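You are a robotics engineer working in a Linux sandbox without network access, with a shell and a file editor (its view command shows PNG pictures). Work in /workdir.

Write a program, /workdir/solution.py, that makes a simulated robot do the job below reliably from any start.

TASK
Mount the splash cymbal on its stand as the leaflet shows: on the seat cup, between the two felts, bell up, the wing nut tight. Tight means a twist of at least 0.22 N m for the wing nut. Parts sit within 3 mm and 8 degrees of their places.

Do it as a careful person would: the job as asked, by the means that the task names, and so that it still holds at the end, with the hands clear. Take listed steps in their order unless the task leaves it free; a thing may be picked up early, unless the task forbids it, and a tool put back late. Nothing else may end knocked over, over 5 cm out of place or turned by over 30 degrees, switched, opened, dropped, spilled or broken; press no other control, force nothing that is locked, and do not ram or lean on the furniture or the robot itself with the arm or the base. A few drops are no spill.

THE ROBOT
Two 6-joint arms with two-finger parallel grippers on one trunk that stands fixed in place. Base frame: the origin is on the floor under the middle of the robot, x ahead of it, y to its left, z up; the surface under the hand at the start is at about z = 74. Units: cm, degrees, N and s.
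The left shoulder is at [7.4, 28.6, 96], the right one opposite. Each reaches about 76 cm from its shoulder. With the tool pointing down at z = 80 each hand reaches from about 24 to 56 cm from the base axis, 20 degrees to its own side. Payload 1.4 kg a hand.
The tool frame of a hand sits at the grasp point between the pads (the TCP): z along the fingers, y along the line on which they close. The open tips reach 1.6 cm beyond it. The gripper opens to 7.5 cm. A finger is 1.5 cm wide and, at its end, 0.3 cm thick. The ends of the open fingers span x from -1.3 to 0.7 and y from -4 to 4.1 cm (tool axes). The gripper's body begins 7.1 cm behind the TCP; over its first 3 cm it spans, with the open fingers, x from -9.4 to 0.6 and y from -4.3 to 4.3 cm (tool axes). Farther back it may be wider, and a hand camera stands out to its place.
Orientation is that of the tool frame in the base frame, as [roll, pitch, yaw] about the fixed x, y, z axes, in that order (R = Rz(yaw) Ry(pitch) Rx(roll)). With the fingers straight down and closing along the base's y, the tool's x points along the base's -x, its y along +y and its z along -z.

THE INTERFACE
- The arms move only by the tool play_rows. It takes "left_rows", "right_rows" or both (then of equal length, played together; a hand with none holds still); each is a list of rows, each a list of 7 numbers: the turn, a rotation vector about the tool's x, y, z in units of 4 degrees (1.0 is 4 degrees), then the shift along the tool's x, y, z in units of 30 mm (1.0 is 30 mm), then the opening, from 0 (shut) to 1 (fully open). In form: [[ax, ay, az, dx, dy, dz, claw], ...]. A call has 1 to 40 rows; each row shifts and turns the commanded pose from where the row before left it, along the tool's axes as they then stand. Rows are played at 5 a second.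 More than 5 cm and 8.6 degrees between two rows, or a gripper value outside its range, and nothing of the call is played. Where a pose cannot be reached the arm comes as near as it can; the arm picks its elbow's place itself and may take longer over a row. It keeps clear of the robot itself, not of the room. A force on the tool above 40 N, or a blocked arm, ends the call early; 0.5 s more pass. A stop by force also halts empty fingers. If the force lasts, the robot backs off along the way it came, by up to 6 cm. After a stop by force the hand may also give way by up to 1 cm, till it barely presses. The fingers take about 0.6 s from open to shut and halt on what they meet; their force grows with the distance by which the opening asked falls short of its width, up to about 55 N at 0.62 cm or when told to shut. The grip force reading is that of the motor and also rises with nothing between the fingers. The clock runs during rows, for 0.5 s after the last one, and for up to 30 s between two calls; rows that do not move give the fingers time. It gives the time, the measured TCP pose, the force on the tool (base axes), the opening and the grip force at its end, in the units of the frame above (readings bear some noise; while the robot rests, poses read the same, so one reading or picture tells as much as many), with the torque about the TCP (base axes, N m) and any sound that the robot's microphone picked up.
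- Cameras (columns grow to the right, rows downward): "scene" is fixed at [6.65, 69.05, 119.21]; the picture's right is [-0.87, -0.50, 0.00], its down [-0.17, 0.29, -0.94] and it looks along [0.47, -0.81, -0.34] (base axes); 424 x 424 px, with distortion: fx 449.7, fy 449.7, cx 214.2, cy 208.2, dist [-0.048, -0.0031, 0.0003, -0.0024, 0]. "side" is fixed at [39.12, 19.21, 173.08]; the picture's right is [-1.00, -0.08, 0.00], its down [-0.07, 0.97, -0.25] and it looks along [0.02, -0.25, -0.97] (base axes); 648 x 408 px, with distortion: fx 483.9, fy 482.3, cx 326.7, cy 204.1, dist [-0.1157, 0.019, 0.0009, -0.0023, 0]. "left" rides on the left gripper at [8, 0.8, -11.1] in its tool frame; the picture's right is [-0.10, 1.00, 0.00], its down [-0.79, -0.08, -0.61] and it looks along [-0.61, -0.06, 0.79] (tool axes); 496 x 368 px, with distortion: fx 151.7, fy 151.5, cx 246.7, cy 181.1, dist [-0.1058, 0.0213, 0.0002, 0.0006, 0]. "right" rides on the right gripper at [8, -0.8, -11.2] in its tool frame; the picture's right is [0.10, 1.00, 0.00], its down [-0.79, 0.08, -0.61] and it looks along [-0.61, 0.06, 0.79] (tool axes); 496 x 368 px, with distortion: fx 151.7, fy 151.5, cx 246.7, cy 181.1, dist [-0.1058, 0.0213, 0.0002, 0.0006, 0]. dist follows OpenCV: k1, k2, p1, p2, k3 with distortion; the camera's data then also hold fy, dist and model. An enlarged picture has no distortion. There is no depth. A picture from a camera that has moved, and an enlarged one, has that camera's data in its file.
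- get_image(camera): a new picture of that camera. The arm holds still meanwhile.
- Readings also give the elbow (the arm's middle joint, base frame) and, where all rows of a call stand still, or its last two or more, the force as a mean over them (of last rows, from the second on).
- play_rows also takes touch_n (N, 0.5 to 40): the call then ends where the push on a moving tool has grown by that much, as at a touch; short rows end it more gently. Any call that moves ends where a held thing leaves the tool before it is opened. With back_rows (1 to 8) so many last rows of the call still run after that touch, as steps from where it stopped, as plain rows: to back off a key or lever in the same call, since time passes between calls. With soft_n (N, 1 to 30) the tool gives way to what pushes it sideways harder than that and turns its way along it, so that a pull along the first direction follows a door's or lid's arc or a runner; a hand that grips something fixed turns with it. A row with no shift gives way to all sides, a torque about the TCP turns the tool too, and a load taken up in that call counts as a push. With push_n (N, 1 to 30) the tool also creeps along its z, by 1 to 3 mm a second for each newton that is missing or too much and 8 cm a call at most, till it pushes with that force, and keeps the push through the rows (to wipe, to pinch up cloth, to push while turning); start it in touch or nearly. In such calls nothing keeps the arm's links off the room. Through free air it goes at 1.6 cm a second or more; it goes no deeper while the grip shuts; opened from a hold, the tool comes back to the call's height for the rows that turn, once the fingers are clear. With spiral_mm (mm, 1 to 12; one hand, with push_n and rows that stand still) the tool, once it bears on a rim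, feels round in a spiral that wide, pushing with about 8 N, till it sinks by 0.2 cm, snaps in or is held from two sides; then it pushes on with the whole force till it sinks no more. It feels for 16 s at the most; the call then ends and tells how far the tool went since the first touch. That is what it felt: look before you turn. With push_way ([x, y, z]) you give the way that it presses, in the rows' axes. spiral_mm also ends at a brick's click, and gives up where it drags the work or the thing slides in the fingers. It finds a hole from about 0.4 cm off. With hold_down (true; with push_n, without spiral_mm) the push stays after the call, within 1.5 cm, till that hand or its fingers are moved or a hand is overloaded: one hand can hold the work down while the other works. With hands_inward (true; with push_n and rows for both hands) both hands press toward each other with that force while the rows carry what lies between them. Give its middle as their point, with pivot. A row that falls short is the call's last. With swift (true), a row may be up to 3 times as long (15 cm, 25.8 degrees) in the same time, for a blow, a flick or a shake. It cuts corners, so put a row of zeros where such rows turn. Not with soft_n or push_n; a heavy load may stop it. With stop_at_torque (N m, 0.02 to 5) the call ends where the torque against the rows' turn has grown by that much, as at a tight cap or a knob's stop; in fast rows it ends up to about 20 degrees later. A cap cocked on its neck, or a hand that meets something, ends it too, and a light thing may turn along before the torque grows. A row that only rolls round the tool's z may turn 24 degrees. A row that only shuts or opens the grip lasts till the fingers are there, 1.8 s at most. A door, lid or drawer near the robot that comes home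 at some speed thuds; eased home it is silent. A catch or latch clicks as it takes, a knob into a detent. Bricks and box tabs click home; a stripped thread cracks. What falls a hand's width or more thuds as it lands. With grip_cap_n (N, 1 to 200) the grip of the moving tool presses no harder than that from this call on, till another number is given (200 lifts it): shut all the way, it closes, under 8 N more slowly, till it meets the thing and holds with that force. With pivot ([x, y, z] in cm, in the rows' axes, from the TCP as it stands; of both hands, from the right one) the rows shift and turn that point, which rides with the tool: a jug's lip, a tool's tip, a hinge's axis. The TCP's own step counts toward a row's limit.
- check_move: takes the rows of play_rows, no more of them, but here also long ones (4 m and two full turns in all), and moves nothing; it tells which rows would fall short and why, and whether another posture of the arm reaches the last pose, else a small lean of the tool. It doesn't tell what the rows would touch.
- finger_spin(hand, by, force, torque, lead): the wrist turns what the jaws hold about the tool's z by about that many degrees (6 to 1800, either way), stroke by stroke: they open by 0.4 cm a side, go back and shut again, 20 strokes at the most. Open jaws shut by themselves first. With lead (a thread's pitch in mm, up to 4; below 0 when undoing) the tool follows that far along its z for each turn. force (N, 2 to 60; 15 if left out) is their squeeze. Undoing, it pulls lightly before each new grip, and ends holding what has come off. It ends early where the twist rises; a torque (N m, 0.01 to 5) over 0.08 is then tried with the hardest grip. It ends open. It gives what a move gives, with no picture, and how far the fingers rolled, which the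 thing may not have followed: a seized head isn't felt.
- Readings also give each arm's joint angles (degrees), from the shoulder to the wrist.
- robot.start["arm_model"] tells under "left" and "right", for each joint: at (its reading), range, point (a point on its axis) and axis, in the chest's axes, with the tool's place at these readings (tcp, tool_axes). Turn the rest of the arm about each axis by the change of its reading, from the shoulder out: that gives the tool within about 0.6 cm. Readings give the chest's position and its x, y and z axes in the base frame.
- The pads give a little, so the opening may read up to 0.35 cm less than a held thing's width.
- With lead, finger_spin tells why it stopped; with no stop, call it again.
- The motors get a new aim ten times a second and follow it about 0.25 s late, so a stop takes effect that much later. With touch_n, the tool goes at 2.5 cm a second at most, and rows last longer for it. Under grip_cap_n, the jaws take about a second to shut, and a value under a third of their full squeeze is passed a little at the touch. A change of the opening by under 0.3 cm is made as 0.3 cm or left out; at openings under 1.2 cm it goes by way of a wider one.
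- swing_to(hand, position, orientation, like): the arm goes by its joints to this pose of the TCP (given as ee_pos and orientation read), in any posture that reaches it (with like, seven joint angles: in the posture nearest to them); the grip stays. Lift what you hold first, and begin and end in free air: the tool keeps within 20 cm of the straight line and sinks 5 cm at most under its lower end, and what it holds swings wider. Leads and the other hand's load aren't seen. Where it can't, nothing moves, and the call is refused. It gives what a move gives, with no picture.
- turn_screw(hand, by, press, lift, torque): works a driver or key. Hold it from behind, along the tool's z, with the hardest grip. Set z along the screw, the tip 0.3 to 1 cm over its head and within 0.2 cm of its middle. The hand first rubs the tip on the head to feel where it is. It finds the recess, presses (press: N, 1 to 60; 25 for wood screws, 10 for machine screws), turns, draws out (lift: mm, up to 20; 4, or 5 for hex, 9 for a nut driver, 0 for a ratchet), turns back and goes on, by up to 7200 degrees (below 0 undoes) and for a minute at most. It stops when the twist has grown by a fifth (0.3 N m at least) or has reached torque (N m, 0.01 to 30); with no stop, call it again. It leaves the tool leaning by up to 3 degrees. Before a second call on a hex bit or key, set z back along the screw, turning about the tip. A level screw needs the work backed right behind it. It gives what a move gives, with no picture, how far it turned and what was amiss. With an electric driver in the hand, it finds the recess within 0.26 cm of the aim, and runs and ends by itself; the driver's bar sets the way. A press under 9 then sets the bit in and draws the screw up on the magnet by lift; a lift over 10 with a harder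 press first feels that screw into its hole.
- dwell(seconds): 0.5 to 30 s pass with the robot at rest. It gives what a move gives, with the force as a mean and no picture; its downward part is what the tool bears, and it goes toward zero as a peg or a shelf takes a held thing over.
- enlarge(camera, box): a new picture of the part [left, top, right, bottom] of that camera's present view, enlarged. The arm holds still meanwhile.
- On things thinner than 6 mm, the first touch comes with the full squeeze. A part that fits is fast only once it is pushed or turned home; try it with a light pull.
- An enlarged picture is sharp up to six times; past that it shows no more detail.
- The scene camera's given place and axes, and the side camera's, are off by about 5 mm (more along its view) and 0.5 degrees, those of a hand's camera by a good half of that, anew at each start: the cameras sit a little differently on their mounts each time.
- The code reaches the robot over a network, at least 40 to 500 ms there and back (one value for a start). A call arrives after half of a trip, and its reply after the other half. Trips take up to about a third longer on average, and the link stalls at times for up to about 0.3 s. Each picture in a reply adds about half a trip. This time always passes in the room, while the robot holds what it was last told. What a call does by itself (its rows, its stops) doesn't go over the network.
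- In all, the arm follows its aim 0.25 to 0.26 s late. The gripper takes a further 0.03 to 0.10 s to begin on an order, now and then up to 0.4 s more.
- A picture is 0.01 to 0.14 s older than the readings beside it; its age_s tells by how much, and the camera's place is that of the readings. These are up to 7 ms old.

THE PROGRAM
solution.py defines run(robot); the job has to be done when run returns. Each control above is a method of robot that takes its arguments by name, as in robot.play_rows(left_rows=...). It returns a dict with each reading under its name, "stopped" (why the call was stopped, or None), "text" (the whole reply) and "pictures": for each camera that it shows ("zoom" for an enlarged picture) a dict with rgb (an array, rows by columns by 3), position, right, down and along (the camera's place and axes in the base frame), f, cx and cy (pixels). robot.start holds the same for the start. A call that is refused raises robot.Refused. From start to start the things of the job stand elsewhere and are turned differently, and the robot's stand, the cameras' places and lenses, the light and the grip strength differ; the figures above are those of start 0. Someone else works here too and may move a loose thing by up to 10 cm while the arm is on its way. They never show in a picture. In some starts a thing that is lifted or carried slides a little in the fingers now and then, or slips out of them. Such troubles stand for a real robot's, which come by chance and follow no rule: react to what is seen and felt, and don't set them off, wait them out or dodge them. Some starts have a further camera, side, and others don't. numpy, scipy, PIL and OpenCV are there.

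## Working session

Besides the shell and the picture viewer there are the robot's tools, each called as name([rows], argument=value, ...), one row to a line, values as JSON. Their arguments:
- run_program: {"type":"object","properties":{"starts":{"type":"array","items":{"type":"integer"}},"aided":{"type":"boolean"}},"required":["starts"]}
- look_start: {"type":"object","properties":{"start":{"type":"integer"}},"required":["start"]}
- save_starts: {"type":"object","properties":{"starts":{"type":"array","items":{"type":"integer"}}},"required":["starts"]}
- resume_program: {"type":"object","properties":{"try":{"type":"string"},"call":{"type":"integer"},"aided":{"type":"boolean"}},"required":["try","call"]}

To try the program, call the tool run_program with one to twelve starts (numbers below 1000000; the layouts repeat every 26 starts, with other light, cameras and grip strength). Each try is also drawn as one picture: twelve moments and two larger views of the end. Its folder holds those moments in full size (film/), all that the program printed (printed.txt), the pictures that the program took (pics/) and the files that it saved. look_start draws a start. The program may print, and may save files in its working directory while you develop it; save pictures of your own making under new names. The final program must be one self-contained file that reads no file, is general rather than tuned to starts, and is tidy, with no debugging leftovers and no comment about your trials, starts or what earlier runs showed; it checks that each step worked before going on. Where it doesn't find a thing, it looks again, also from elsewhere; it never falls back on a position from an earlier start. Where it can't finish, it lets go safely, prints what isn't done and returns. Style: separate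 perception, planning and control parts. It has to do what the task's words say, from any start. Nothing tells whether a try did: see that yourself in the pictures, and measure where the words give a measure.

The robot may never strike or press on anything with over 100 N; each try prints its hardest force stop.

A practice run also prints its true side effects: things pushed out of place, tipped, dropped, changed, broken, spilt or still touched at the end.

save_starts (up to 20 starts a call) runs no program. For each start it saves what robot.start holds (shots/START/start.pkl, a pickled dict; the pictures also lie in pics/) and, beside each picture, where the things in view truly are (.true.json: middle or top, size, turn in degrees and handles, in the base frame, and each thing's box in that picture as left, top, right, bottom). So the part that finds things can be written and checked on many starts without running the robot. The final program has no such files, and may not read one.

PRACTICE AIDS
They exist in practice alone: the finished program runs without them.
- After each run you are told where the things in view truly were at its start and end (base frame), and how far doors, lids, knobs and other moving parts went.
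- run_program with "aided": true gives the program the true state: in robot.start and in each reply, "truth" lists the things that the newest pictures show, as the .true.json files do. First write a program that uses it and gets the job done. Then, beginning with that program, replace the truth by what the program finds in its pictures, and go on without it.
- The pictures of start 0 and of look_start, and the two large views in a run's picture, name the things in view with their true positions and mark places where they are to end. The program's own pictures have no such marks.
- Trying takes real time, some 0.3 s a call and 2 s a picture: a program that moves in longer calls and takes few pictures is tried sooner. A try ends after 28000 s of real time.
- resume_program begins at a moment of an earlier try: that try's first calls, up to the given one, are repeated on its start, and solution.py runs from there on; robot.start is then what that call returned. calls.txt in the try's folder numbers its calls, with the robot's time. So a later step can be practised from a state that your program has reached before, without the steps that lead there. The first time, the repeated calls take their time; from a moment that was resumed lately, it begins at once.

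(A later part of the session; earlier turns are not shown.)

```bash
cd /workdir; ls; ls src dev runs; wc -l src/*.py dev/*.py; cat dev/build.py
```

```text
dev
pics
runs
shots
solution.py
src
start0
dev:
__pycache__
ba.py
ba2.py
ba22.pkl
build.py
core.py
core2.py
cymreach.py
dbg.py
dims.py
err.py
err2.py
err3.py
fing.py
holdreach.py
kin.py
lib.py
mont.py
ov.py
reach.py
reg0.py
shapes.py
src_old
swreach.py
t.py
vis.py
x_base.py
x_cup.py
x_cym.py
x_cym2.py
x_felt.py
x_find.py
x_motion.py
x_nut.py
x_top.py
x_turn.py
x_turn2.py

runs:
002_start1
003_start1
004_start1
005_start0
006_start0
006_start1
006_start10
006_start11
006_start2
006_start3
006_start4
006_start5
006_start6
006_start7
006_start8
006_start9
007_start0
007_start1
008_start0
009_start0
010_start0
011_start0
012_start0
013_start0
014_start0
015_start0
016_start0
017_start0
018_start0
019_start1
019_start8

src:
a_geometry.py
b_shapes.py
c_fitting.py
d_scene.py
e_planning.py
f_arm.py
   106 src/a_geometry.py
   226 src/b_shapes.py
   168 src/c_fitting.py
   194 src/d_scene.py
    57 src/e_planning.py
   199 src/f_arm.py
    73 dev/ba.py
    70 dev/ba2.py
     6 dev/build.py
   263 dev/core.py
   950 dev/core2.py
    32 dev/cymreach.py
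    56 dev/dbg.py
    27 dev/dims.py
     8 dev/err.py
    42 dev/err2.py
    41 dev/err3.py
    43 dev/fing.py
    15 dev/holdreach.py
    37 dev/kin.py
    79 dev/lib.py
    18 dev/mont.py
     9 dev/ov.py
    38 dev/reach.py
    40 dev/reg0.py
    22 dev/shapes.py
    15 dev/swreach.py
     9 dev/t.py
    26 dev/vis.py
    53 dev/x_base.py
    46 dev/x_cup.py
    38 dev/x_cym.py
    19 dev/x_cym2.py
    14 dev/x_felt.py
    16 dev/x_find.py
    22 dev/x_motion.py
    11 dev/x_nut.py
    17 dev/x_top.py
    29 dev/x_turn.py
    39 dev/x_turn2.py
  3173 total
import sys,glob
src=''.join(open(f).read() for f in sorted(glob.glob('/workdir/src/*.py')))
open('/workdir/dev/core2.py','w').write(src)
for extra in sys.argv[1:]: src+='\n'+open(f'/workdir/dev/{extra}.py').read()
open('/workdir/solution.py','w').write(src.rstrip()+'\n')
compile(src,'solution.py','exec')
```

```bash
cd /workdir; cat src/a_geometry.py src/b_shapes.py
```

```text
"""Mount a splash cymbal on its stand: seat cup, felt, cymbal, felt, wing nut.

Perception fits the outlines of known shapes to the hand cameras' pictures, planning picks
hand poses and routes that are reachable and clear, control moves the soft arms and does the
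steps. Lengths are in cm. Azimuths, leans and tilts are in degrees, rotation vectors and
joint angles in radians.
"""
from itertools import product
from typing import NamedTuple

import cv2
import numpy as np
from scipy.ndimage import binary_erosion, gaussian_filter, gaussian_filter1d, maximum_filter, maximum_filter1d
from scipy.spatial import ConvexHull
from scipy.spatial.transform import Rotation


# ======================================================================================
# Geometry
# ======================================================================================

UP = np.array([0.0, 0.0, 1.0])


def length(v):
    return np.linalg.norm(v, axis=-1)


def unit(v):
    return v / (length(v)[..., None] + 1e-12)


def turn(vector):
    return Rotation.from_rotvec(vector).as_matrix()


def turn_of(matrix):
    return Rotation.from_matrix(matrix).as_rotvec()


def turn_between(a, b):
    """The shortest rotation that takes the unit vector a to b."""
    axis = np.cross(a, b)
    return turn(unit(axis) * np.arctan2(length(axis), a @ b))


def yawed(degrees):
    return turn(UP * np.radians(degrees))


def bearing(v):
    return np.degrees(np.arctan2(v[1], v[0]))


def wrapped(degrees, period=360):
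    return (degrees + period / 2) % period - period / 2


def leaning(azimuth, lean, roll=0.0):
    """Tool axes with the fingers leaning from straight down toward an azimuth."""
    return Rotation.from_euler("ZYZ", [azimuth, 180 - lean, roll], degrees=True).as_matrix()


def spread(shift, degrees):
    """Standard deviations of a pose: three shifts and three turns."""
    return np.r_[np.broadcast_to(shift, 3), np.radians(np.broadcast_to(degrees, 3))] + 1e-6


def circle(radius, height, count):
    angles = np.linspace(0, 2 * np.pi, count, endpoint=False)
    return np.c_[radius * np.cos(angles), radius * np.sin(angles), np.full(count, height)]


class Pose:
    """A position p and axes R."""

    def __init__(self, p=(0, 0, 0), R=np.eye(3)):
        self.p, self.R = np.array(p, float), np.array(R, float)

    def __matmul__(self, other):
        return Pose(self.out(other.p), self.R @ other.R)

    def inv(self):
        return Pose(-self.p @ self.R, self.R.T)

    def out(self, x):
        return np.asarray(x) @ self.R.T + self.p

    def into(self, x):
        return (np.asarray(x) - self.p) @ self.R

    def shifted(self, d):
        return Pose(self.p + d, self.R)

    def moved(self, d):
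        return Pose(self.p + d[:3], turn(d[3:]) @ self.R)

    def turned(self, R, centre):
        return Pose(centre + R @ (self.p - centre), R @ self.R)

    def minus(self, other):
        return np.r_[self.p - other.p, turn_of(self.R @ other.R.T)]

    def tilt(self):
        return np.degrees(np.arccos(np.clip(self.R[2, 2], -1, 1)))


# ======================================================================================
# Shapes
# ======================================================================================
# A contour is a list of pieces (points, tangents, outward directions, look). The look names
# the colour step across the outline; "edge" stands for any step.

class Lathe:
    """A solid of revolution; its profile runs (radius, height) with the solid on its left."""

    def __init__(self, profile, looks, creases=()):
        self.profile, self.looks, self.creases = np.array(profile, float), looks, creases
        step = np.diff(self.profile, axis=0)
        self.normals = unit(np.c_[step[:, 1], -step[:, 0]])
        rings = [ring for a, b in zip(self.profile, self.profile[1:])
                 for ring in np.linspace(a, b, int(length(b - a) / 1.5) + 1, endpoint=False)]
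        self.points = np.vstack([circle(r, h, int(5 * r) + 4) for r, h in rings])

    def contour(self, eye, spacing):
        return [*self.rims(eye, spacing), *self.flanks(eye, spacing)]

    def rims(self, eye, spacing):
        for i, (r, h) in enumerate(self.profile[1:-1], 1):
            (a, b), (c, d) = self.normals[i - 1:i + 1]
            if self.looks[i] is None or a * d - b * c <= 0:
                continue
            radial = circle(1, 0, int(np.clip(2 * np.pi * r / spacing, 12, 160)))
            x, tangent = r * radial + h * UP, np.cross(UP, radial)
            below, above = a * radial + b * UP, c * radial + d * UP
            sees_below, sees_above = ((n * (eye - x)).sum(1) > 0 for n in (below, above))
            rim, crease = sees_below != sees_above, sees_below & sees_above & (i in self.creases)
            yield x[rim], tangent[rim], (below + above)[rim], self.looks[i]
            yield x[crease], tangent[crease], (below - above)[crease], "edge"

    def flanks(self, eye, spacing):
        for (r0, h0), (r1, h1), (a, b), look in zip(self.profile, self.profile[1:], self.normals, self.looks):
            if a < 0.3 or look is None:
                continue
            cos = (r0 - b / a * (eye[2] - h0)) / max(length(eye[:2]), 1e-6)
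            for side in (1, -1) if abs(cos) < 1 else ():
                radial = yawed(bearing(eye) + side * np.degrees(np.arccos(cos)))[:, 0]
                yield straight(r0 * radial + h0 * UP, r1 * radial + h1 * UP, a * radial + b * UP, look, spacing)

    def hides(self, eye, x):
        d = x - eye
        far = 1 - 0.12 / length(d)
        rise = np.where(abs(d[:, 2]) < 1e-9, 1e-9, d[:, 2])
        hit = np.zeros(len(x), bool)
        for (r0, h0), (r1, h1) in zip(self.profile, self.profile[1:]):
            if h0 == h1:
                t = (h0 - eye[2]) / rise
                r = length(eye[:2] + t[:, None] * d[:, :2])
                hit |= (t > 0) & (t < far) & (r > min(r0, r1)) & (r < max(r0, r1))
                continue
            slope = (r1 - r0) / (h1 - h0)
            r_eye = r0 + slope * (eye[2] - h0)
            a = (d[:, :2] ** 2).sum(1) - (slope * rise) ** 2
            b = d[:, :2] @ eye[:2] - r_eye * slope * rise
            disc = b * b - a * (eye[:2] @ eye[:2] - r_eye ** 2)
            cuts = disc > 1e-3 * a * a / (d * d).sum(1)
            for sign in (1, -1):
                t = (-b + sign * np.sqrt(np.maximum(disc, 0))) / (a + 1e-12)
                z = eye[2] + t * rise
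                hit |= cuts & (t > 0) & (t < far) & (z > min(h0, h1)) & (z < max(h0, h1))
        return hit


class Hull:
    """A convex body."""

    def __init__(self, points):
        self.points = np.array(points, float)
        planes = np.unique(ConvexHull(self.points).equations.round(6), axis=0)
        self.normals, self.offsets = planes[:, :3], -planes[:, 3]

    def hides(self, eye, x):
        rate = (x - eye) @ self.normals.T
        t = (self.offsets - 0.01 - self.normals @ eye) / np.where(abs(rate) < 1e-9, 1e-9, rate)
        return np.where(rate < 0, t, 0).max(1) < np.where(rate >= 0, t, 1).min(1)

    def distance(self, x):
        return (x @ self.normals.T - self.offsets).max(-1)


class Plate(Hull):
    """A convex outline in the x-z plane, drawn out along y."""

    def __init__(self, outline, half):
        super().__init__([(x, y, z) for y in (-half, half) for x, z in outline])
        on_face = abs(self.points @ self.normals.T - self.offsets) < 1e-4
        self.edges = [(self.points[a], self.points[b], np.flatnonzero(on_face[a] & on_face[b]))
                      for a in range(len(on_face)) for b in range(a) if (on_face[a] & on_face[b]).sum() == 2]

    def contour(self, eye, spacing):
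        facing = self.normals @ eye > self.offsets
        return [straight(a, b, self.normals[f] + self.normals[g] * (1 if facing[f] != facing[g] else -1),
                         "edge", spacing) for a, b, (f, g) in self.edges if facing[f] or facing[g]]


class Wire:
    """A bare outline; side tells on which side of it, as it is seen, the body lies."""

    def __init__(self, points, side, look, spacing=0.0):
        self.points, self.side, self.look, self.spacing = np.array(points, float), side, look, spacing

    def contour(self, eye, spacing):
        return [straight(a, b, self.side * unit(np.cross(b - a, eye - a)), self.look, max(spacing, self.spacing))
                for a, b in zip(self.points, self.points[1:])]

    def hides(self, eye, x):
        return np.zeros(len(x), bool)


def straight(a, b, outward, look, spacing):
    count = int(length(b - a) / spacing)
    s = (np.arange(count)[:, None] + 0.5) / max(count, 1)
    return a + s * (b - a), 0 * s + unit(b - a), 0 * s + outward, look


def block(xs, ys, zs):
    return list(product(xs, ys, zs))


class Thing:
    """Solids at a pose; a soft thing is scaled along its own axes."""

    def __init__(self, solids, pose=Pose()):
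        self.solids, self.pose, self.scale = solids, pose, np.ones(3)

    def local(self, x):
        return self.pose.into(x) / self.scale

    def points(self):
        return self.pose.out(np.vstack([solid.points for solid in self.solids]))

    def hides(self, eye, x):
        eye, x = self.local(eye), self.local(x)
        return np.any([solid.hides(eye, x) for solid in self.solids], axis=0)


class Kind(NamedTuple):
    """What a part looks like and how it is handled; heights count from its lower face."""
    name: str
    solids: list
    look: str
    radius: float
    height: float
    rests: tuple = ((0, 0),)  # (tilt, roll) of each way in which it can lie
    hole: float = 0.0  # height at which the rod enters
    hold: float = 0.0  # height at which it is gripped
    opening: float = 0.0
    squeeze: float = 0.0
    widths: tuple = ()  # least and most opening of a good grip


class Part(Thing):
    def __init__(self, kind, seat=None):
        super().__init__(kind.solids)
        self.kind, self.seat = kind, seat
        self.known = self.mounted = False

    @property
    def middle(self):
        return self.pose.out(UP * self.kind.height / 2)

    @property
    def hole(self):
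        return self.pose.out(UP * self.kind.hole)


BOARD_Z, BOARD_THICKNESS, BOARD_HALF = 74.9, 0.9, np.array([10.64, 27.62])
COLLAR_TOP, SLEEVE_TOP, ROD_TOP, PEG_HEIGHT = 12.2, 15.79, 16.9, 4.8
CYMBAL_SLOPE = 7.0
WING = [(0.9, 0.3), (2, 0.78), (2.27, 1.93), (1.62, 2.37), (0.8, 1.38)]

BOARD = [Wire([(*(BOARD_HALF * s), 0) for s in ((1, -1), (1, 1), (-1, 1), (-1, -1), (1, -1))], 1, "grey", 0.3)]
PEG = [Lathe([(0, 0), (1.5, 0), (1.5, 6), (0.45, 6), (0.45, 6.8), (0, 6.8)], [None] * 6)]
STAND = Kind(
    "stand",
    [Lathe([(0, 0.1), (5.97, 0.15), (5.94, 1.145), (1.8, 1.6), (1, 2.7), (0.795, 2.7), (0.795, 11.32),
            (1.137, 11.32), (1.137, COLLAR_TOP), (0.4, COLLAR_TOP), (0.4, 16.8), (0.3, ROD_TOP), (0, ROD_TOP)],
           [None, "dark", "dark", None, None] + ["edge"] * 7, creases=(8,))],
    "dark", radius=6.0, height=1.6)
CUP = Kind(
    "seat cup",
    [Lathe([(0.45, 0), (1.888, 0.02), (1.888, 0.89), (0.595, 0.89), (0.595, 3.585), (0.45, 3.585), (0.45, 0)],
           ["dark"] * 5 + [None])],
    "dark", radius=1.9, height=3.585, rests=((0, 0), (90, 0), (115.6, 0)),
    hold=2.5, opening=4.4, squeeze=30, widths=(0.8, 1.5))
FELT = Kind(
    "felt",
    [Lathe([(0.72, 0), (1.785, 0), (1.785, 1.19), (0.72, 1.19), (0.72, 0)], ["red"] * 3 + ["edge"], creases=(2, 3))],
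    "red", radius=1.785, height=1.19, rests=((0, 0), (90, 0)),
    hold=0.9, opening=6.0, squeeze=4, widths=(2.3, 3.7))
CYMBAL = Kind(
    "cymbal",
    [Lathe([(0.68, 1.2), (1.95, 1.2), (2.65, 0.62), (7.57, 0), (7.6, 0.15), (2.7, 0.72), (2, 1.33), (0.68, 1.33),
            (0.68, 1.2)], [None] * 3 + ["brass"] * 2 + [None, None, "edge"])],
    "brass", radius=7.6, height=1.33, hole=1.2, hold=1.24, opening=4.4, squeeze=200, widths=(0.06, 0.6))
NUT = Kind(
    "wing nut",
    [Lathe([(0.43, 0), (0.945, 0), (0.945, 1.37), (0.43, 1.37), (0.43, 0)], ["edge"] * 4, creases=(2, 3)),
     Plate(WING, 0.2), Plate([(-x, z) for x, z in WING], 0.2)],
    "edge", radius=2.27, height=2.37, rests=((0, 0), (90, 0), (90, 18), (90, -18)),
    hold=1.9, opening=6.5, squeeze=25, widths=(4.15, 4.8))
STACK = [(CUP, COLLAR_TOP), (FELT, 13.09), (CYMBAL, 13.09), (FELT, 14.45), (NUT, 15.9)]  # heights on the stand

FINGER_OUTLINE = np.array([(-3.48, 0, -2.2), (-0.6, 0, 1.53), (0.54, 0, 1.55), (0.6, 0.27, 1.6), (0.6, 0.76, -1.15),
                           (0.6, 1.36, -2.6)])
FINGER_SECTIONS = [(1.65, -0.65, 0.33), (-1.2, -2.8, 0.85), (-6, -7, 2.4), (-7.1, -9.4, 2.4)]  # z, back, thickness
HAND_BODY = [Hull(block((-9.4, 0.7), (-5, 5), (-10.5, -7.1))), Hull(block((-7.6, -1.2), (-3.2, 3.2), (-24, -10)))]
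HAND_CAMERA = Hull(block((0, 10.5), (-3, 3), (-15, -10.5)))


def finger_wires(width):
    return [Wire((FINGER_OUTLINE + [0, width / 2, 0]) * [1, side, 1], -side, "dark") for side in (1, -1)]


def hand_solids(width):
    solids = list(HAND_BODY)
    for side in (1, -1):
        rings = [block((back, 0.68), (side * (width / 2 - 0.03), side * (width / 2 + thickness)), [z])
                 for z, back, thickness in FINGER_SECTIONS]
        solids += [Hull(a + b) for a, b in zip(rings, rings[1:])]
    return solids
```

```bash
cd /workdir; cat src/c_fitting.py src/d_scene.py
```

```text
# ======================================================================================
# Perception: fitting outlines to pictures
# ======================================================================================

RANDOM = np.random.default_rng(0)
LOOKS = {  # how the log colour steps on the way out of a body
    "grey": np.array([0.5, 0.5, -1]),
    "brass": np.array([-0.5, -0.5, 1]),
    "dark": np.ones(3) / 3,
    "red": np.array([-1.0, 1, 0]),
}


def log_colour(rgb):
    return np.log(rgb + np.float32(14))


def camera_pose(picture):
    axes = np.array([picture["right"], picture["down"], picture["along"]], float).T
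    return Pose(picture["position"], turn(turn_of(axes)))


class View:
    """A picture from a camera that is mounted on a thing."""

    def __init__(self, picture, carrier, mount):
        self.rgb = np.asarray(picture["rgb"], np.float32)
        self.carrier, self.mount = carrier, mount
        self.f = np.array([picture["f"], picture.get("fy", picture["f"])])
        self.centre = np.array([picture["cx"], picture["cy"]])
        self.dist = np.array(picture.get("dist", np.zeros(5)), float)
        self.size = np.array(self.rgb.shape[1::-1])

    @property
    def pose(self):
        return self.carrier.pose @ self.mount

    def project(self, x):
        q = self.pose.into(x)
        u, v = (q[..., i] / np.maximum(q[..., 2], 1e-3) for i in (0, 1))
        k1, k2, p1, p2, k3 = self.dist
        r2 = np.minimum(u * u + v * v, 25)
        gain = 1 + r2 * (k1 + r2 * (k2 + r2 * k3))
        bent = [u * gain + 2 * p1 * u * v + p2 * (r2 + 2 * u * u), v * gain + p1 * (r2 + 2 * v * v) + 2 * p2 * u * v]
        return np.stack(bent, -1) * self.f + self.centre

    def shows(self, x, cover):
        """Which of the points are in the picture and not behind one of the covering things."""
        uv = self.project(x)
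        seen = ((uv > 2) & (uv < self.size - 3)).all(-1)
        for thing in cover:
            seen[seen] = ~thing.hides(self.pose.p, x[seen])
        return seen

    def sample(self, uv):
        uv = uv.astype(np.float32)
        return cv2.remap(self.rgb, uv[..., 0], uv[..., 1], cv2.INTER_LINEAR, borderMode=cv2.BORDER_REPLICATE)


class Trace:
    """The visible contour of one thing in one view, with the picture's edges across it."""

    def __init__(self, view, thing, cover=()):
        self.view, self.thing = view, thing
        eye = view.pose.p
        spacing = 3.5 * max(length(thing.pose.p - eye), 8) / view.f[0]
        pieces = [piece for solid in thing.solids for piece in solid.contour(thing.local(eye), spacing)]
        x, tangent, outward = (np.vstack([piece[i] for piece in pieces]) for i in range(3))
        x, tangent, outward = thing.pose.out(x * thing.scale), tangent @ thing.pose.R.T, outward @ thing.pose.R.T
        keep = view.shows(x + 0.02 * unit(outward), [thing, *cover])
        self.x, self.uv = x[keep], view.project(x[keep])
        self.looks = np.concatenate([np.full(len(piece[0]), piece[3]) for piece in pieces])[keep]
        slope = np.stack([(view.project(self.x + 1e-3 * e) - self.uv) / 1e-3 for e in np.eye(3)], -1)
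        self.along = unit(np.einsum("nij,nj->ni", slope, tangent[keep]))
        self.across = self.along[:, ::-1] * [1, -1]
        self.across[np.einsum("ni,nij,nj->n", self.across, slope, outward[keep]) < 0] *= -1
        self.slope = np.einsum("ni,nij->nj", self.across, slope)
        self.good = np.zeros(len(self.x), bool)

    def jacobian(self, body):
        """Pixels across the contour for each shift and turn of a body."""
        sign = (body is self.thing) - (body is self.view.carrier)
        return sign * np.c_[self.slope, np.cross(self.x - body.pose.p, self.slope)]

    def colours(self, offsets):
        """Colours at offsets across the contour, smoothed along it."""
        uv = self.uv[:, None] + offsets[..., None] * self.across[:, None]
        span = np.clip(self.view.f[0] / 220, 1.2, 3.6)
        return np.mean([self.view.sample(uv + k * self.along[:, None]) for k in np.linspace(-span, span, 5)], axis=0)

    def response(self, reach):
        """Edge strength at the offsets -reach..reach, in half pixels."""
        c = log_colour(self.colours(np.arange(-2 * reach - 3, 2 * reach + 4) / 2))
        step = (c[:, 6:] + c[:, 5:-1] + c[:, 4:-2] - c[:, 2:-4] - c[:, 1:-5] - c[:, :-6]) / 3
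        strength = np.sqrt((step ** 2).mean(2))
        for look, weights in LOOKS.items():
            strength[self.looks == look] = np.maximum(step[self.looks == look] @ weights, 0)
        return strength

    def edges(self, reach):
        """The offset of the likeliest edge at each point, and how far it can be trusted."""
        strength = self.response(reach + 2)
        offsets = np.arange(strength.shape[1]) / 2 - reach - 2
        strength *= (strength >= maximum_filter1d(strength, 5, axis=1)) & (abs(offsets) <= reach)
        best = (np.sqrt(strength) * np.exp(-(offsets / reach) ** 2)).argmax(1)
        offset, peak = offsets[best], strength[np.arange(len(best)), best]
        for _ in range(2):
            light = self.colours(offset[:, None] + np.linspace(-2, 2, 9)) ** 2.2
            jump = light[:, -1] - light[:, 0]
            share = np.einsum("nsc,nc->n", light - light[:, :1], jump) / ((jump ** 2).sum(1) + 1e-6)
            offset = offset + np.clip(2 - (share - 0.5) / 2, -0.6, 0.6)
        return offset, np.clip((peak - 0.02) / 0.12, 0, 1)


def search(body, sigma, traces, count=600):
    """Move a body to where its contours lie best on edges, within about 2.5 sigma; gives a score."""
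    traces = [trace for trace in traces if len(trace.x)]
    if not traces:
        return 0.0
    J = np.vstack([trace.jacobian(body) for trace in traces]) * sigma
    reach = int(np.clip(2.5 * np.percentile(length(J), 90), 4, 70))
    strength = np.vstack([trace.response(reach) for trace in traces])
    strength = strength / (strength + 0.15)
    strength = np.pad(strength - 0.7 * gaussian_filter1d(strength, 16, axis=1), ((0, 0), (1, 1)))
    pool, scale = np.zeros((1, 6)), 1.1
    for width in np.geomspace(max(reach / 7, 1), 0.7, 7):
        soft = gaussian_filter1d(maximum_filter1d(strength, int(2 * width) * 2 + 1, axis=1), width, axis=1)
        soft[:, [0, -1]] = 0
        first = len(pool) == 1
        scatter = np.linalg.inv(np.eye(6) / scale ** 2 + (0 if first else J.T @ J / len(J) / (2 * width) ** 2))
        parents = pool[RANDOM.integers(len(pool), size=3 * count if first else count)]
        pool = np.vstack([pool, parents + RANDOM.normal(size=parents.shape) @ np.linalg.cholesky(scatter).T])
        columns = np.clip(np.rint(2 * (pool @ J.T + reach)).astype(int) + 1, 0, soft.shape[1] - 1)
        score = soft[np.arange(len(J)), columns].mean(1) - 0.003 * (pool ** 2).sum(1)
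        pool, scale = pool[np.argsort(-score)[:30]], scale * 0.7
    body.pose = body.pose.moved(pool[0] * sigma)
    return score.max()


def refine(priors, make_traces, reaches=(5, 3, 2)):
    """Robust least squares over the poses of several bodies, given as {body: (pose, sigma)}."""
    stiffness = np.concatenate([sigma for _, sigma in priors.values()]) ** -2.0
    for reach in reaches:
        traces = [trace for trace in make_traces() if len(trace.x)]
        if not traces:
            return [], np.diag(1 / stiffness)
        J = np.vstack([np.hstack([trace.jacobian(body) for body in priors]) for trace in traces])
        offset, trust = (np.concatenate(column) for column in zip(*[trace.edges(reach) for trace in traces]))
        strain = np.concatenate([body.pose.minus(pose) for body, (pose, _) in priors.items()])
        step = np.zeros(len(strain))
        for width in np.geomspace(reach, max(reach / 3, 0.8), 6):
            weight = trust / (1 + ((offset - J @ step) / width) ** 2) ** 2
            information = J.T @ (weight[:, None] * J) + np.diag(stiffness)
            step = np.linalg.solve(information, J.T @ (weight * offset) - stiffness * strain)
        for body, change in zip(priors, step.reshape(-1, 6)):
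            body.pose = body.pose.moved(change)
    good = (abs(offset - J @ step) < 1.2) & (trust > 0.25)
    for trace, share in zip(traces, np.split(good, np.cumsum([len(trace.x) for trace in traces]))):
        trace.good = share
    return traces, np.linalg.inv(information)


def agreement(traces, thing=None):
    """The share of an outline that lies on edges; a short outline counts for less."""
    good = [trace.good for trace in traces if thing in (None, trace.thing)]
    return sum(g.sum() for g in good) / max(sum(len(g) for g in good), 40)


# ======================================================================================
# Perception: the scene
# ======================================================================================

SEEN = 0.5  # the least agreement with which a thing counts as seen


def wide_view(arm):
    return View(arm.robot.get_image(camera=arm.side)["pictures"][arm.side], arm.hand, arm.mount)


def enlarged_view(arm, wide, middle, half_width):
    half = wide.size * np.clip(half_width / wide.size[0], 1 / 12, 1 / 2)
    middle = np.clip(middle, half, wide.size - half)
    box = [float(v) for v in (*(middle - half), *(middle + half))]
    return View(arm.robot.enlarge(camera=arm.side, box=box)["pictures"]["zoom"], arm.hand, arm.mount)


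def close_view(arm, wide, point, radius):
    """An enlarged picture of a ball round a point."""
    rim = wide.project(point + circle(radius, 0, 4) @ wide.pose.R.T)
    middle = wide.project(point)
    return enlarged_view(arm, wide, middle, (abs(rim - middle).max(0) * wide.size[0] / wide.size).max())


def calibrate_camera(arm, wide):
    """Find where the hand's camera truly sits, from the outline of the open fingers."""
    view = enlarged_view(arm, wide, wide.project(arm.pose.out([-1, 0, 0])), wide.size[0] / 8)
    camera, fingers = Thing([], arm.mount), Thing(finger_wires(arm.OPENING))
    view.carrier, view.mount = camera, Pose()
    sigma = spread(0.25, 0.3)
    search(camera, sigma, [Trace(view, fingers)])
    traces, _ = refine({camera: (arm.mount, sigma)}, lambda: [Trace(view, fingers)], (6, 3, 2))
    if agreement(traces) >= SEEN:
        arm.mount = wide.mount = camera.pose
        arm.calibrated = True


def plan_view(view, xs, ys, z, cover):
    """A picture laid out on a level plane: the cells' places, their colours, which are seen."""
    cells = np.stack(np.meshgrid(xs, ys, [z], indexing="ij"), -1)[:, :, 0]
    return cells, view.sample(view.project(cells)), view.shows(cells, cover)


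def board_in(view):
    """Roughly where a view puts the grey board."""
    cells, colours, seen = plan_view(view, np.arange(15, 80), np.arange(-60, 61), BOARD_Z, [view.carrier])
    grey = -log_colour(colours) @ LOOKS["grey"]
    grey = np.clip(grey - np.median(grey[seen]) - 0.15, -0.15, 0.15) * seen
    offsets = np.stack(np.mgrid[-32:33, -32:33], -1)
    fits = []
    for yaw in range(-90, 90, 4):
        beyond = (abs(offsets @ yawed(yaw)[:2, :2]) - BOARD_HALF).max(-1)
        template = (beyond < 4) * np.where(beyond < 0, 1.0, -1.0)
        score = cv2.filter2D(grey, -1, template, borderType=cv2.BORDER_CONSTANT)
        fits.append((score.max(), yaw, score.argmax()))
    _, yaw, cell = max(fits)
    return Pose(cells.reshape(-1, 3)[cell], yawed(yaw))


class Scene:
    """What is known of the things; the board is the reference for every other pose."""

    def __init__(self, arms):
        self.arms = arms
        self.board, self.stand = Thing(BOARD), Part(STAND)
        self.parts = [Part(kind, seat) for kind, seat in STACK]
        self.fixtures = []

    def bodies(self):
        return [part for part in (self.stand, *self.parts) if part.known]

    def cover(self, thing):
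        return [other for other in self.bodies() + [arm.hand for arm in self.arms] if other is not thing]

    def landmarks(self):
        return [self.board] + [self.stand] * self.stand.known

    def on_rod(self, height):
        return self.stand.pose.p + height * UP

    def ground(self, point):
        on_board = (abs(self.board.pose.into(point)[:2]) < BOARD_HALF + 0.4).all()
        return BOARD_Z if on_board else BOARD_Z - BOARD_THICKNESS

    def traces(self, views, things):
        return [Trace(view, thing, self.cover(thing)) for view in views for thing in things]

    def find_board(self, views):
        """Place the board, and both hands against it, from a wide view of each hand."""
        priors = {arm.hand: (arm.pose, arm.bias.sigma()) for arm in self.arms}
        apparent = [board_in(view) for view in views]
        self.board.pose = apparent[0]
        for view, pose in zip(views, apparent):
            view.carrier.pose = self.board.pose @ pose.inv() @ view.carrier.pose
            for sigma in spread(1.5, 2.0), spread(0.7, 1.0), spread(0.3, 0.4):
                search(view.carrier, sigma, self.traces([view], [self.board]))
        priors[self.board] = (self.board.pose, spread([8, 8, 0], [0, 0, 20]))
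        traces, covariance = refine(priors, lambda: self.traces(views, [self.board]), (5, 5, 3, 3, 2))
        found = all(agreement([t for t in traces if t.view is view]) >= SEEN for view in views)
        for arm in self.arms:
            seen, arm.hand.pose = arm.pose, priors[arm.hand][0]
            if found:
                arm.observe(seen, np.diag(spread(0.1, 0.15) ** 2))
        return found

    def look(self, arm):
        """A wide picture, with the hand's pose corrected by the board and the stand."""
        wide = wide_view(arm)
        guess, sigma = arm.pose, np.hypot(arm.bias.sigma(), spread(0.1, 0.15))
        search(arm.hand, sigma, self.traces([wide], self.landmarks()))
        traces, covariance = refine({arm.hand: (guess, 2 * sigma)}, lambda: self.traces([wide], self.landmarks()))
        seen, arm.hand.pose = arm.pose, guess
        if agreement(traces) >= SEEN:
            arm.observe(seen, covariance)
        return wide

    def locate(self, part, views, sigma):
        """Refine a part's pose; gives the share of its outline that the pictures bear out."""
        guess = part.pose
        search(part, sigma, self.traces(views, [part]))
        search(part, sigma / 3, self.traces(views, [part]), 200)
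        return agreement(refine({part: (guess, 2 * sigma)}, lambda: self.traces(views, [part]))[0])

    def best_of(self, part, views, poses, sigma):
        """Put a part at the best of several guesses; gives its agreement."""
        rough = []
        for part.pose in poses:
            rough.append((search(part, sigma, self.traces(views, [part]), 200), part.pose))
        fine = []
        for _, part.pose in sorted(rough, key=lambda fit: -fit[0])[:3]:
            fine.append((self.locate(part, views, sigma / 2), part.pose))
        score, part.pose = max(fine, key=lambda fit: fit[0])
        return score

    def spots(self, part, view, level):
        """Places at a level where something of the part's colour and size stands out."""
        cell = part.kind.radius / 7
        x, y, _ = self.board.pose.p
        xs, ys = np.arange(x - 24, x + 18, cell), np.arange(y - 42, y + 42, cell)
        cells, colours, seen = plan_view(view, xs, ys, level + min(part.kind.height / 2, 0.9), self.cover(part))
        change = log_colour(cv2.medianBlur(colours.astype(np.uint8), 31)) - log_colour(colours)
        cue = change @ LOOKS[part.kind.look] if part.kind.look in LOOKS else np.minimum(length(change), 0.5)
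        score = gaussian_filter(cue * binary_erosion(seen, iterations=2), 3.5)
        score *= np.where((abs(self.board.pose.into(cells)[..., :2]) < BOARD_HALF).all(-1), 1, 0.6)
        peaks = (score == maximum_filter(score, 13)) & (score > 0.04)
        return cells[peaks][np.argsort(-score[peaks])]

    def resting_poses(self, part, spot, level):
        """Every way in which a part can lie at a spot."""
        for tilt, roll in part.kind.rests:
            for yaw in range(0, 360 if tilt else 180 if part.kind is NUT else 1, 20):
                R = Rotation.from_euler("ZXZ", [yaw, tilt, roll], degrees=True).as_matrix()
                points = Thing(part.solids, Pose(R=R)).points()
                middle = R[:, 2] * min(part.kind.height / 2, 1.0)
                yield Pose([*(spot - middle)[:2], level - points[:, 2].min()], R)

    def find(self, part, arm, wide):
        """Look for a part in a wide view and check the likely spots in enlarged ones."""
        kind = part.kind
        raised = PEG_HEIGHT if kind is CYMBAL else 0
        part.known, part.scale = False, np.ones(3)
        for spot in self.spots(part, wide, BOARD_Z + raised)[:3]:
            view = close_view(arm, wide, spot, 1.5 * kind.radius + 1)
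            poses = self.resting_poses(part, spot, self.ground(spot) + raised)
            slack = 0.2 + 0.15 * kind.radius
            if self.best_of(part, [view], poses, spread([slack, slack, 0.03], [1, 1, 7])) >= SEEN:
                part.known = True
                break
        return part.known

    def compare(self, part, sigma, wides, closes):
        """Fit a part, the stand and the hands that carry the views together."""
        arms = [arm for arm in self.arms if any(view.carrier is arm.hand for view in wides)]
        stand = self.stand.pose
        priors = {arm.hand: (arm.pose, spread(0.15, 0.25)) for arm in arms}
        priors[self.stand] = (stand, spread([0.05, 0.05, 0], 0))
        priors[part] = (part.pose, 2 * sigma)
        search(self.stand, spread([0.1, 0.1, 0], 0), self.traces(closes, [self.stand]), 200)
        for arm in arms:
            own = [view for view in closes if view.carrier is arm.hand]
            search(arm.hand, spread(0.05, 0.05), self.traces(own, [self.stand]))
        search(part, sigma, self.traces(closes, [part]))
        search(part, sigma / 3, self.traces(closes, [part]), 200)
        traces, covariance = refine(
            priors, lambda: self.traces(wides, self.landmarks()) + self.traces(closes, [self.stand, part]))
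        for i, arm in enumerate(arms):
            arm.observe(arm.pose, covariance[6 * i:6 * i + 6, 6 * i:6 * i + 6])
        for other in self.parts:
            if other.mounted and other is not part:
                other.pose = other.pose.shifted(self.stand.pose.p - stand.p)
        return agreement(traces, part)
```

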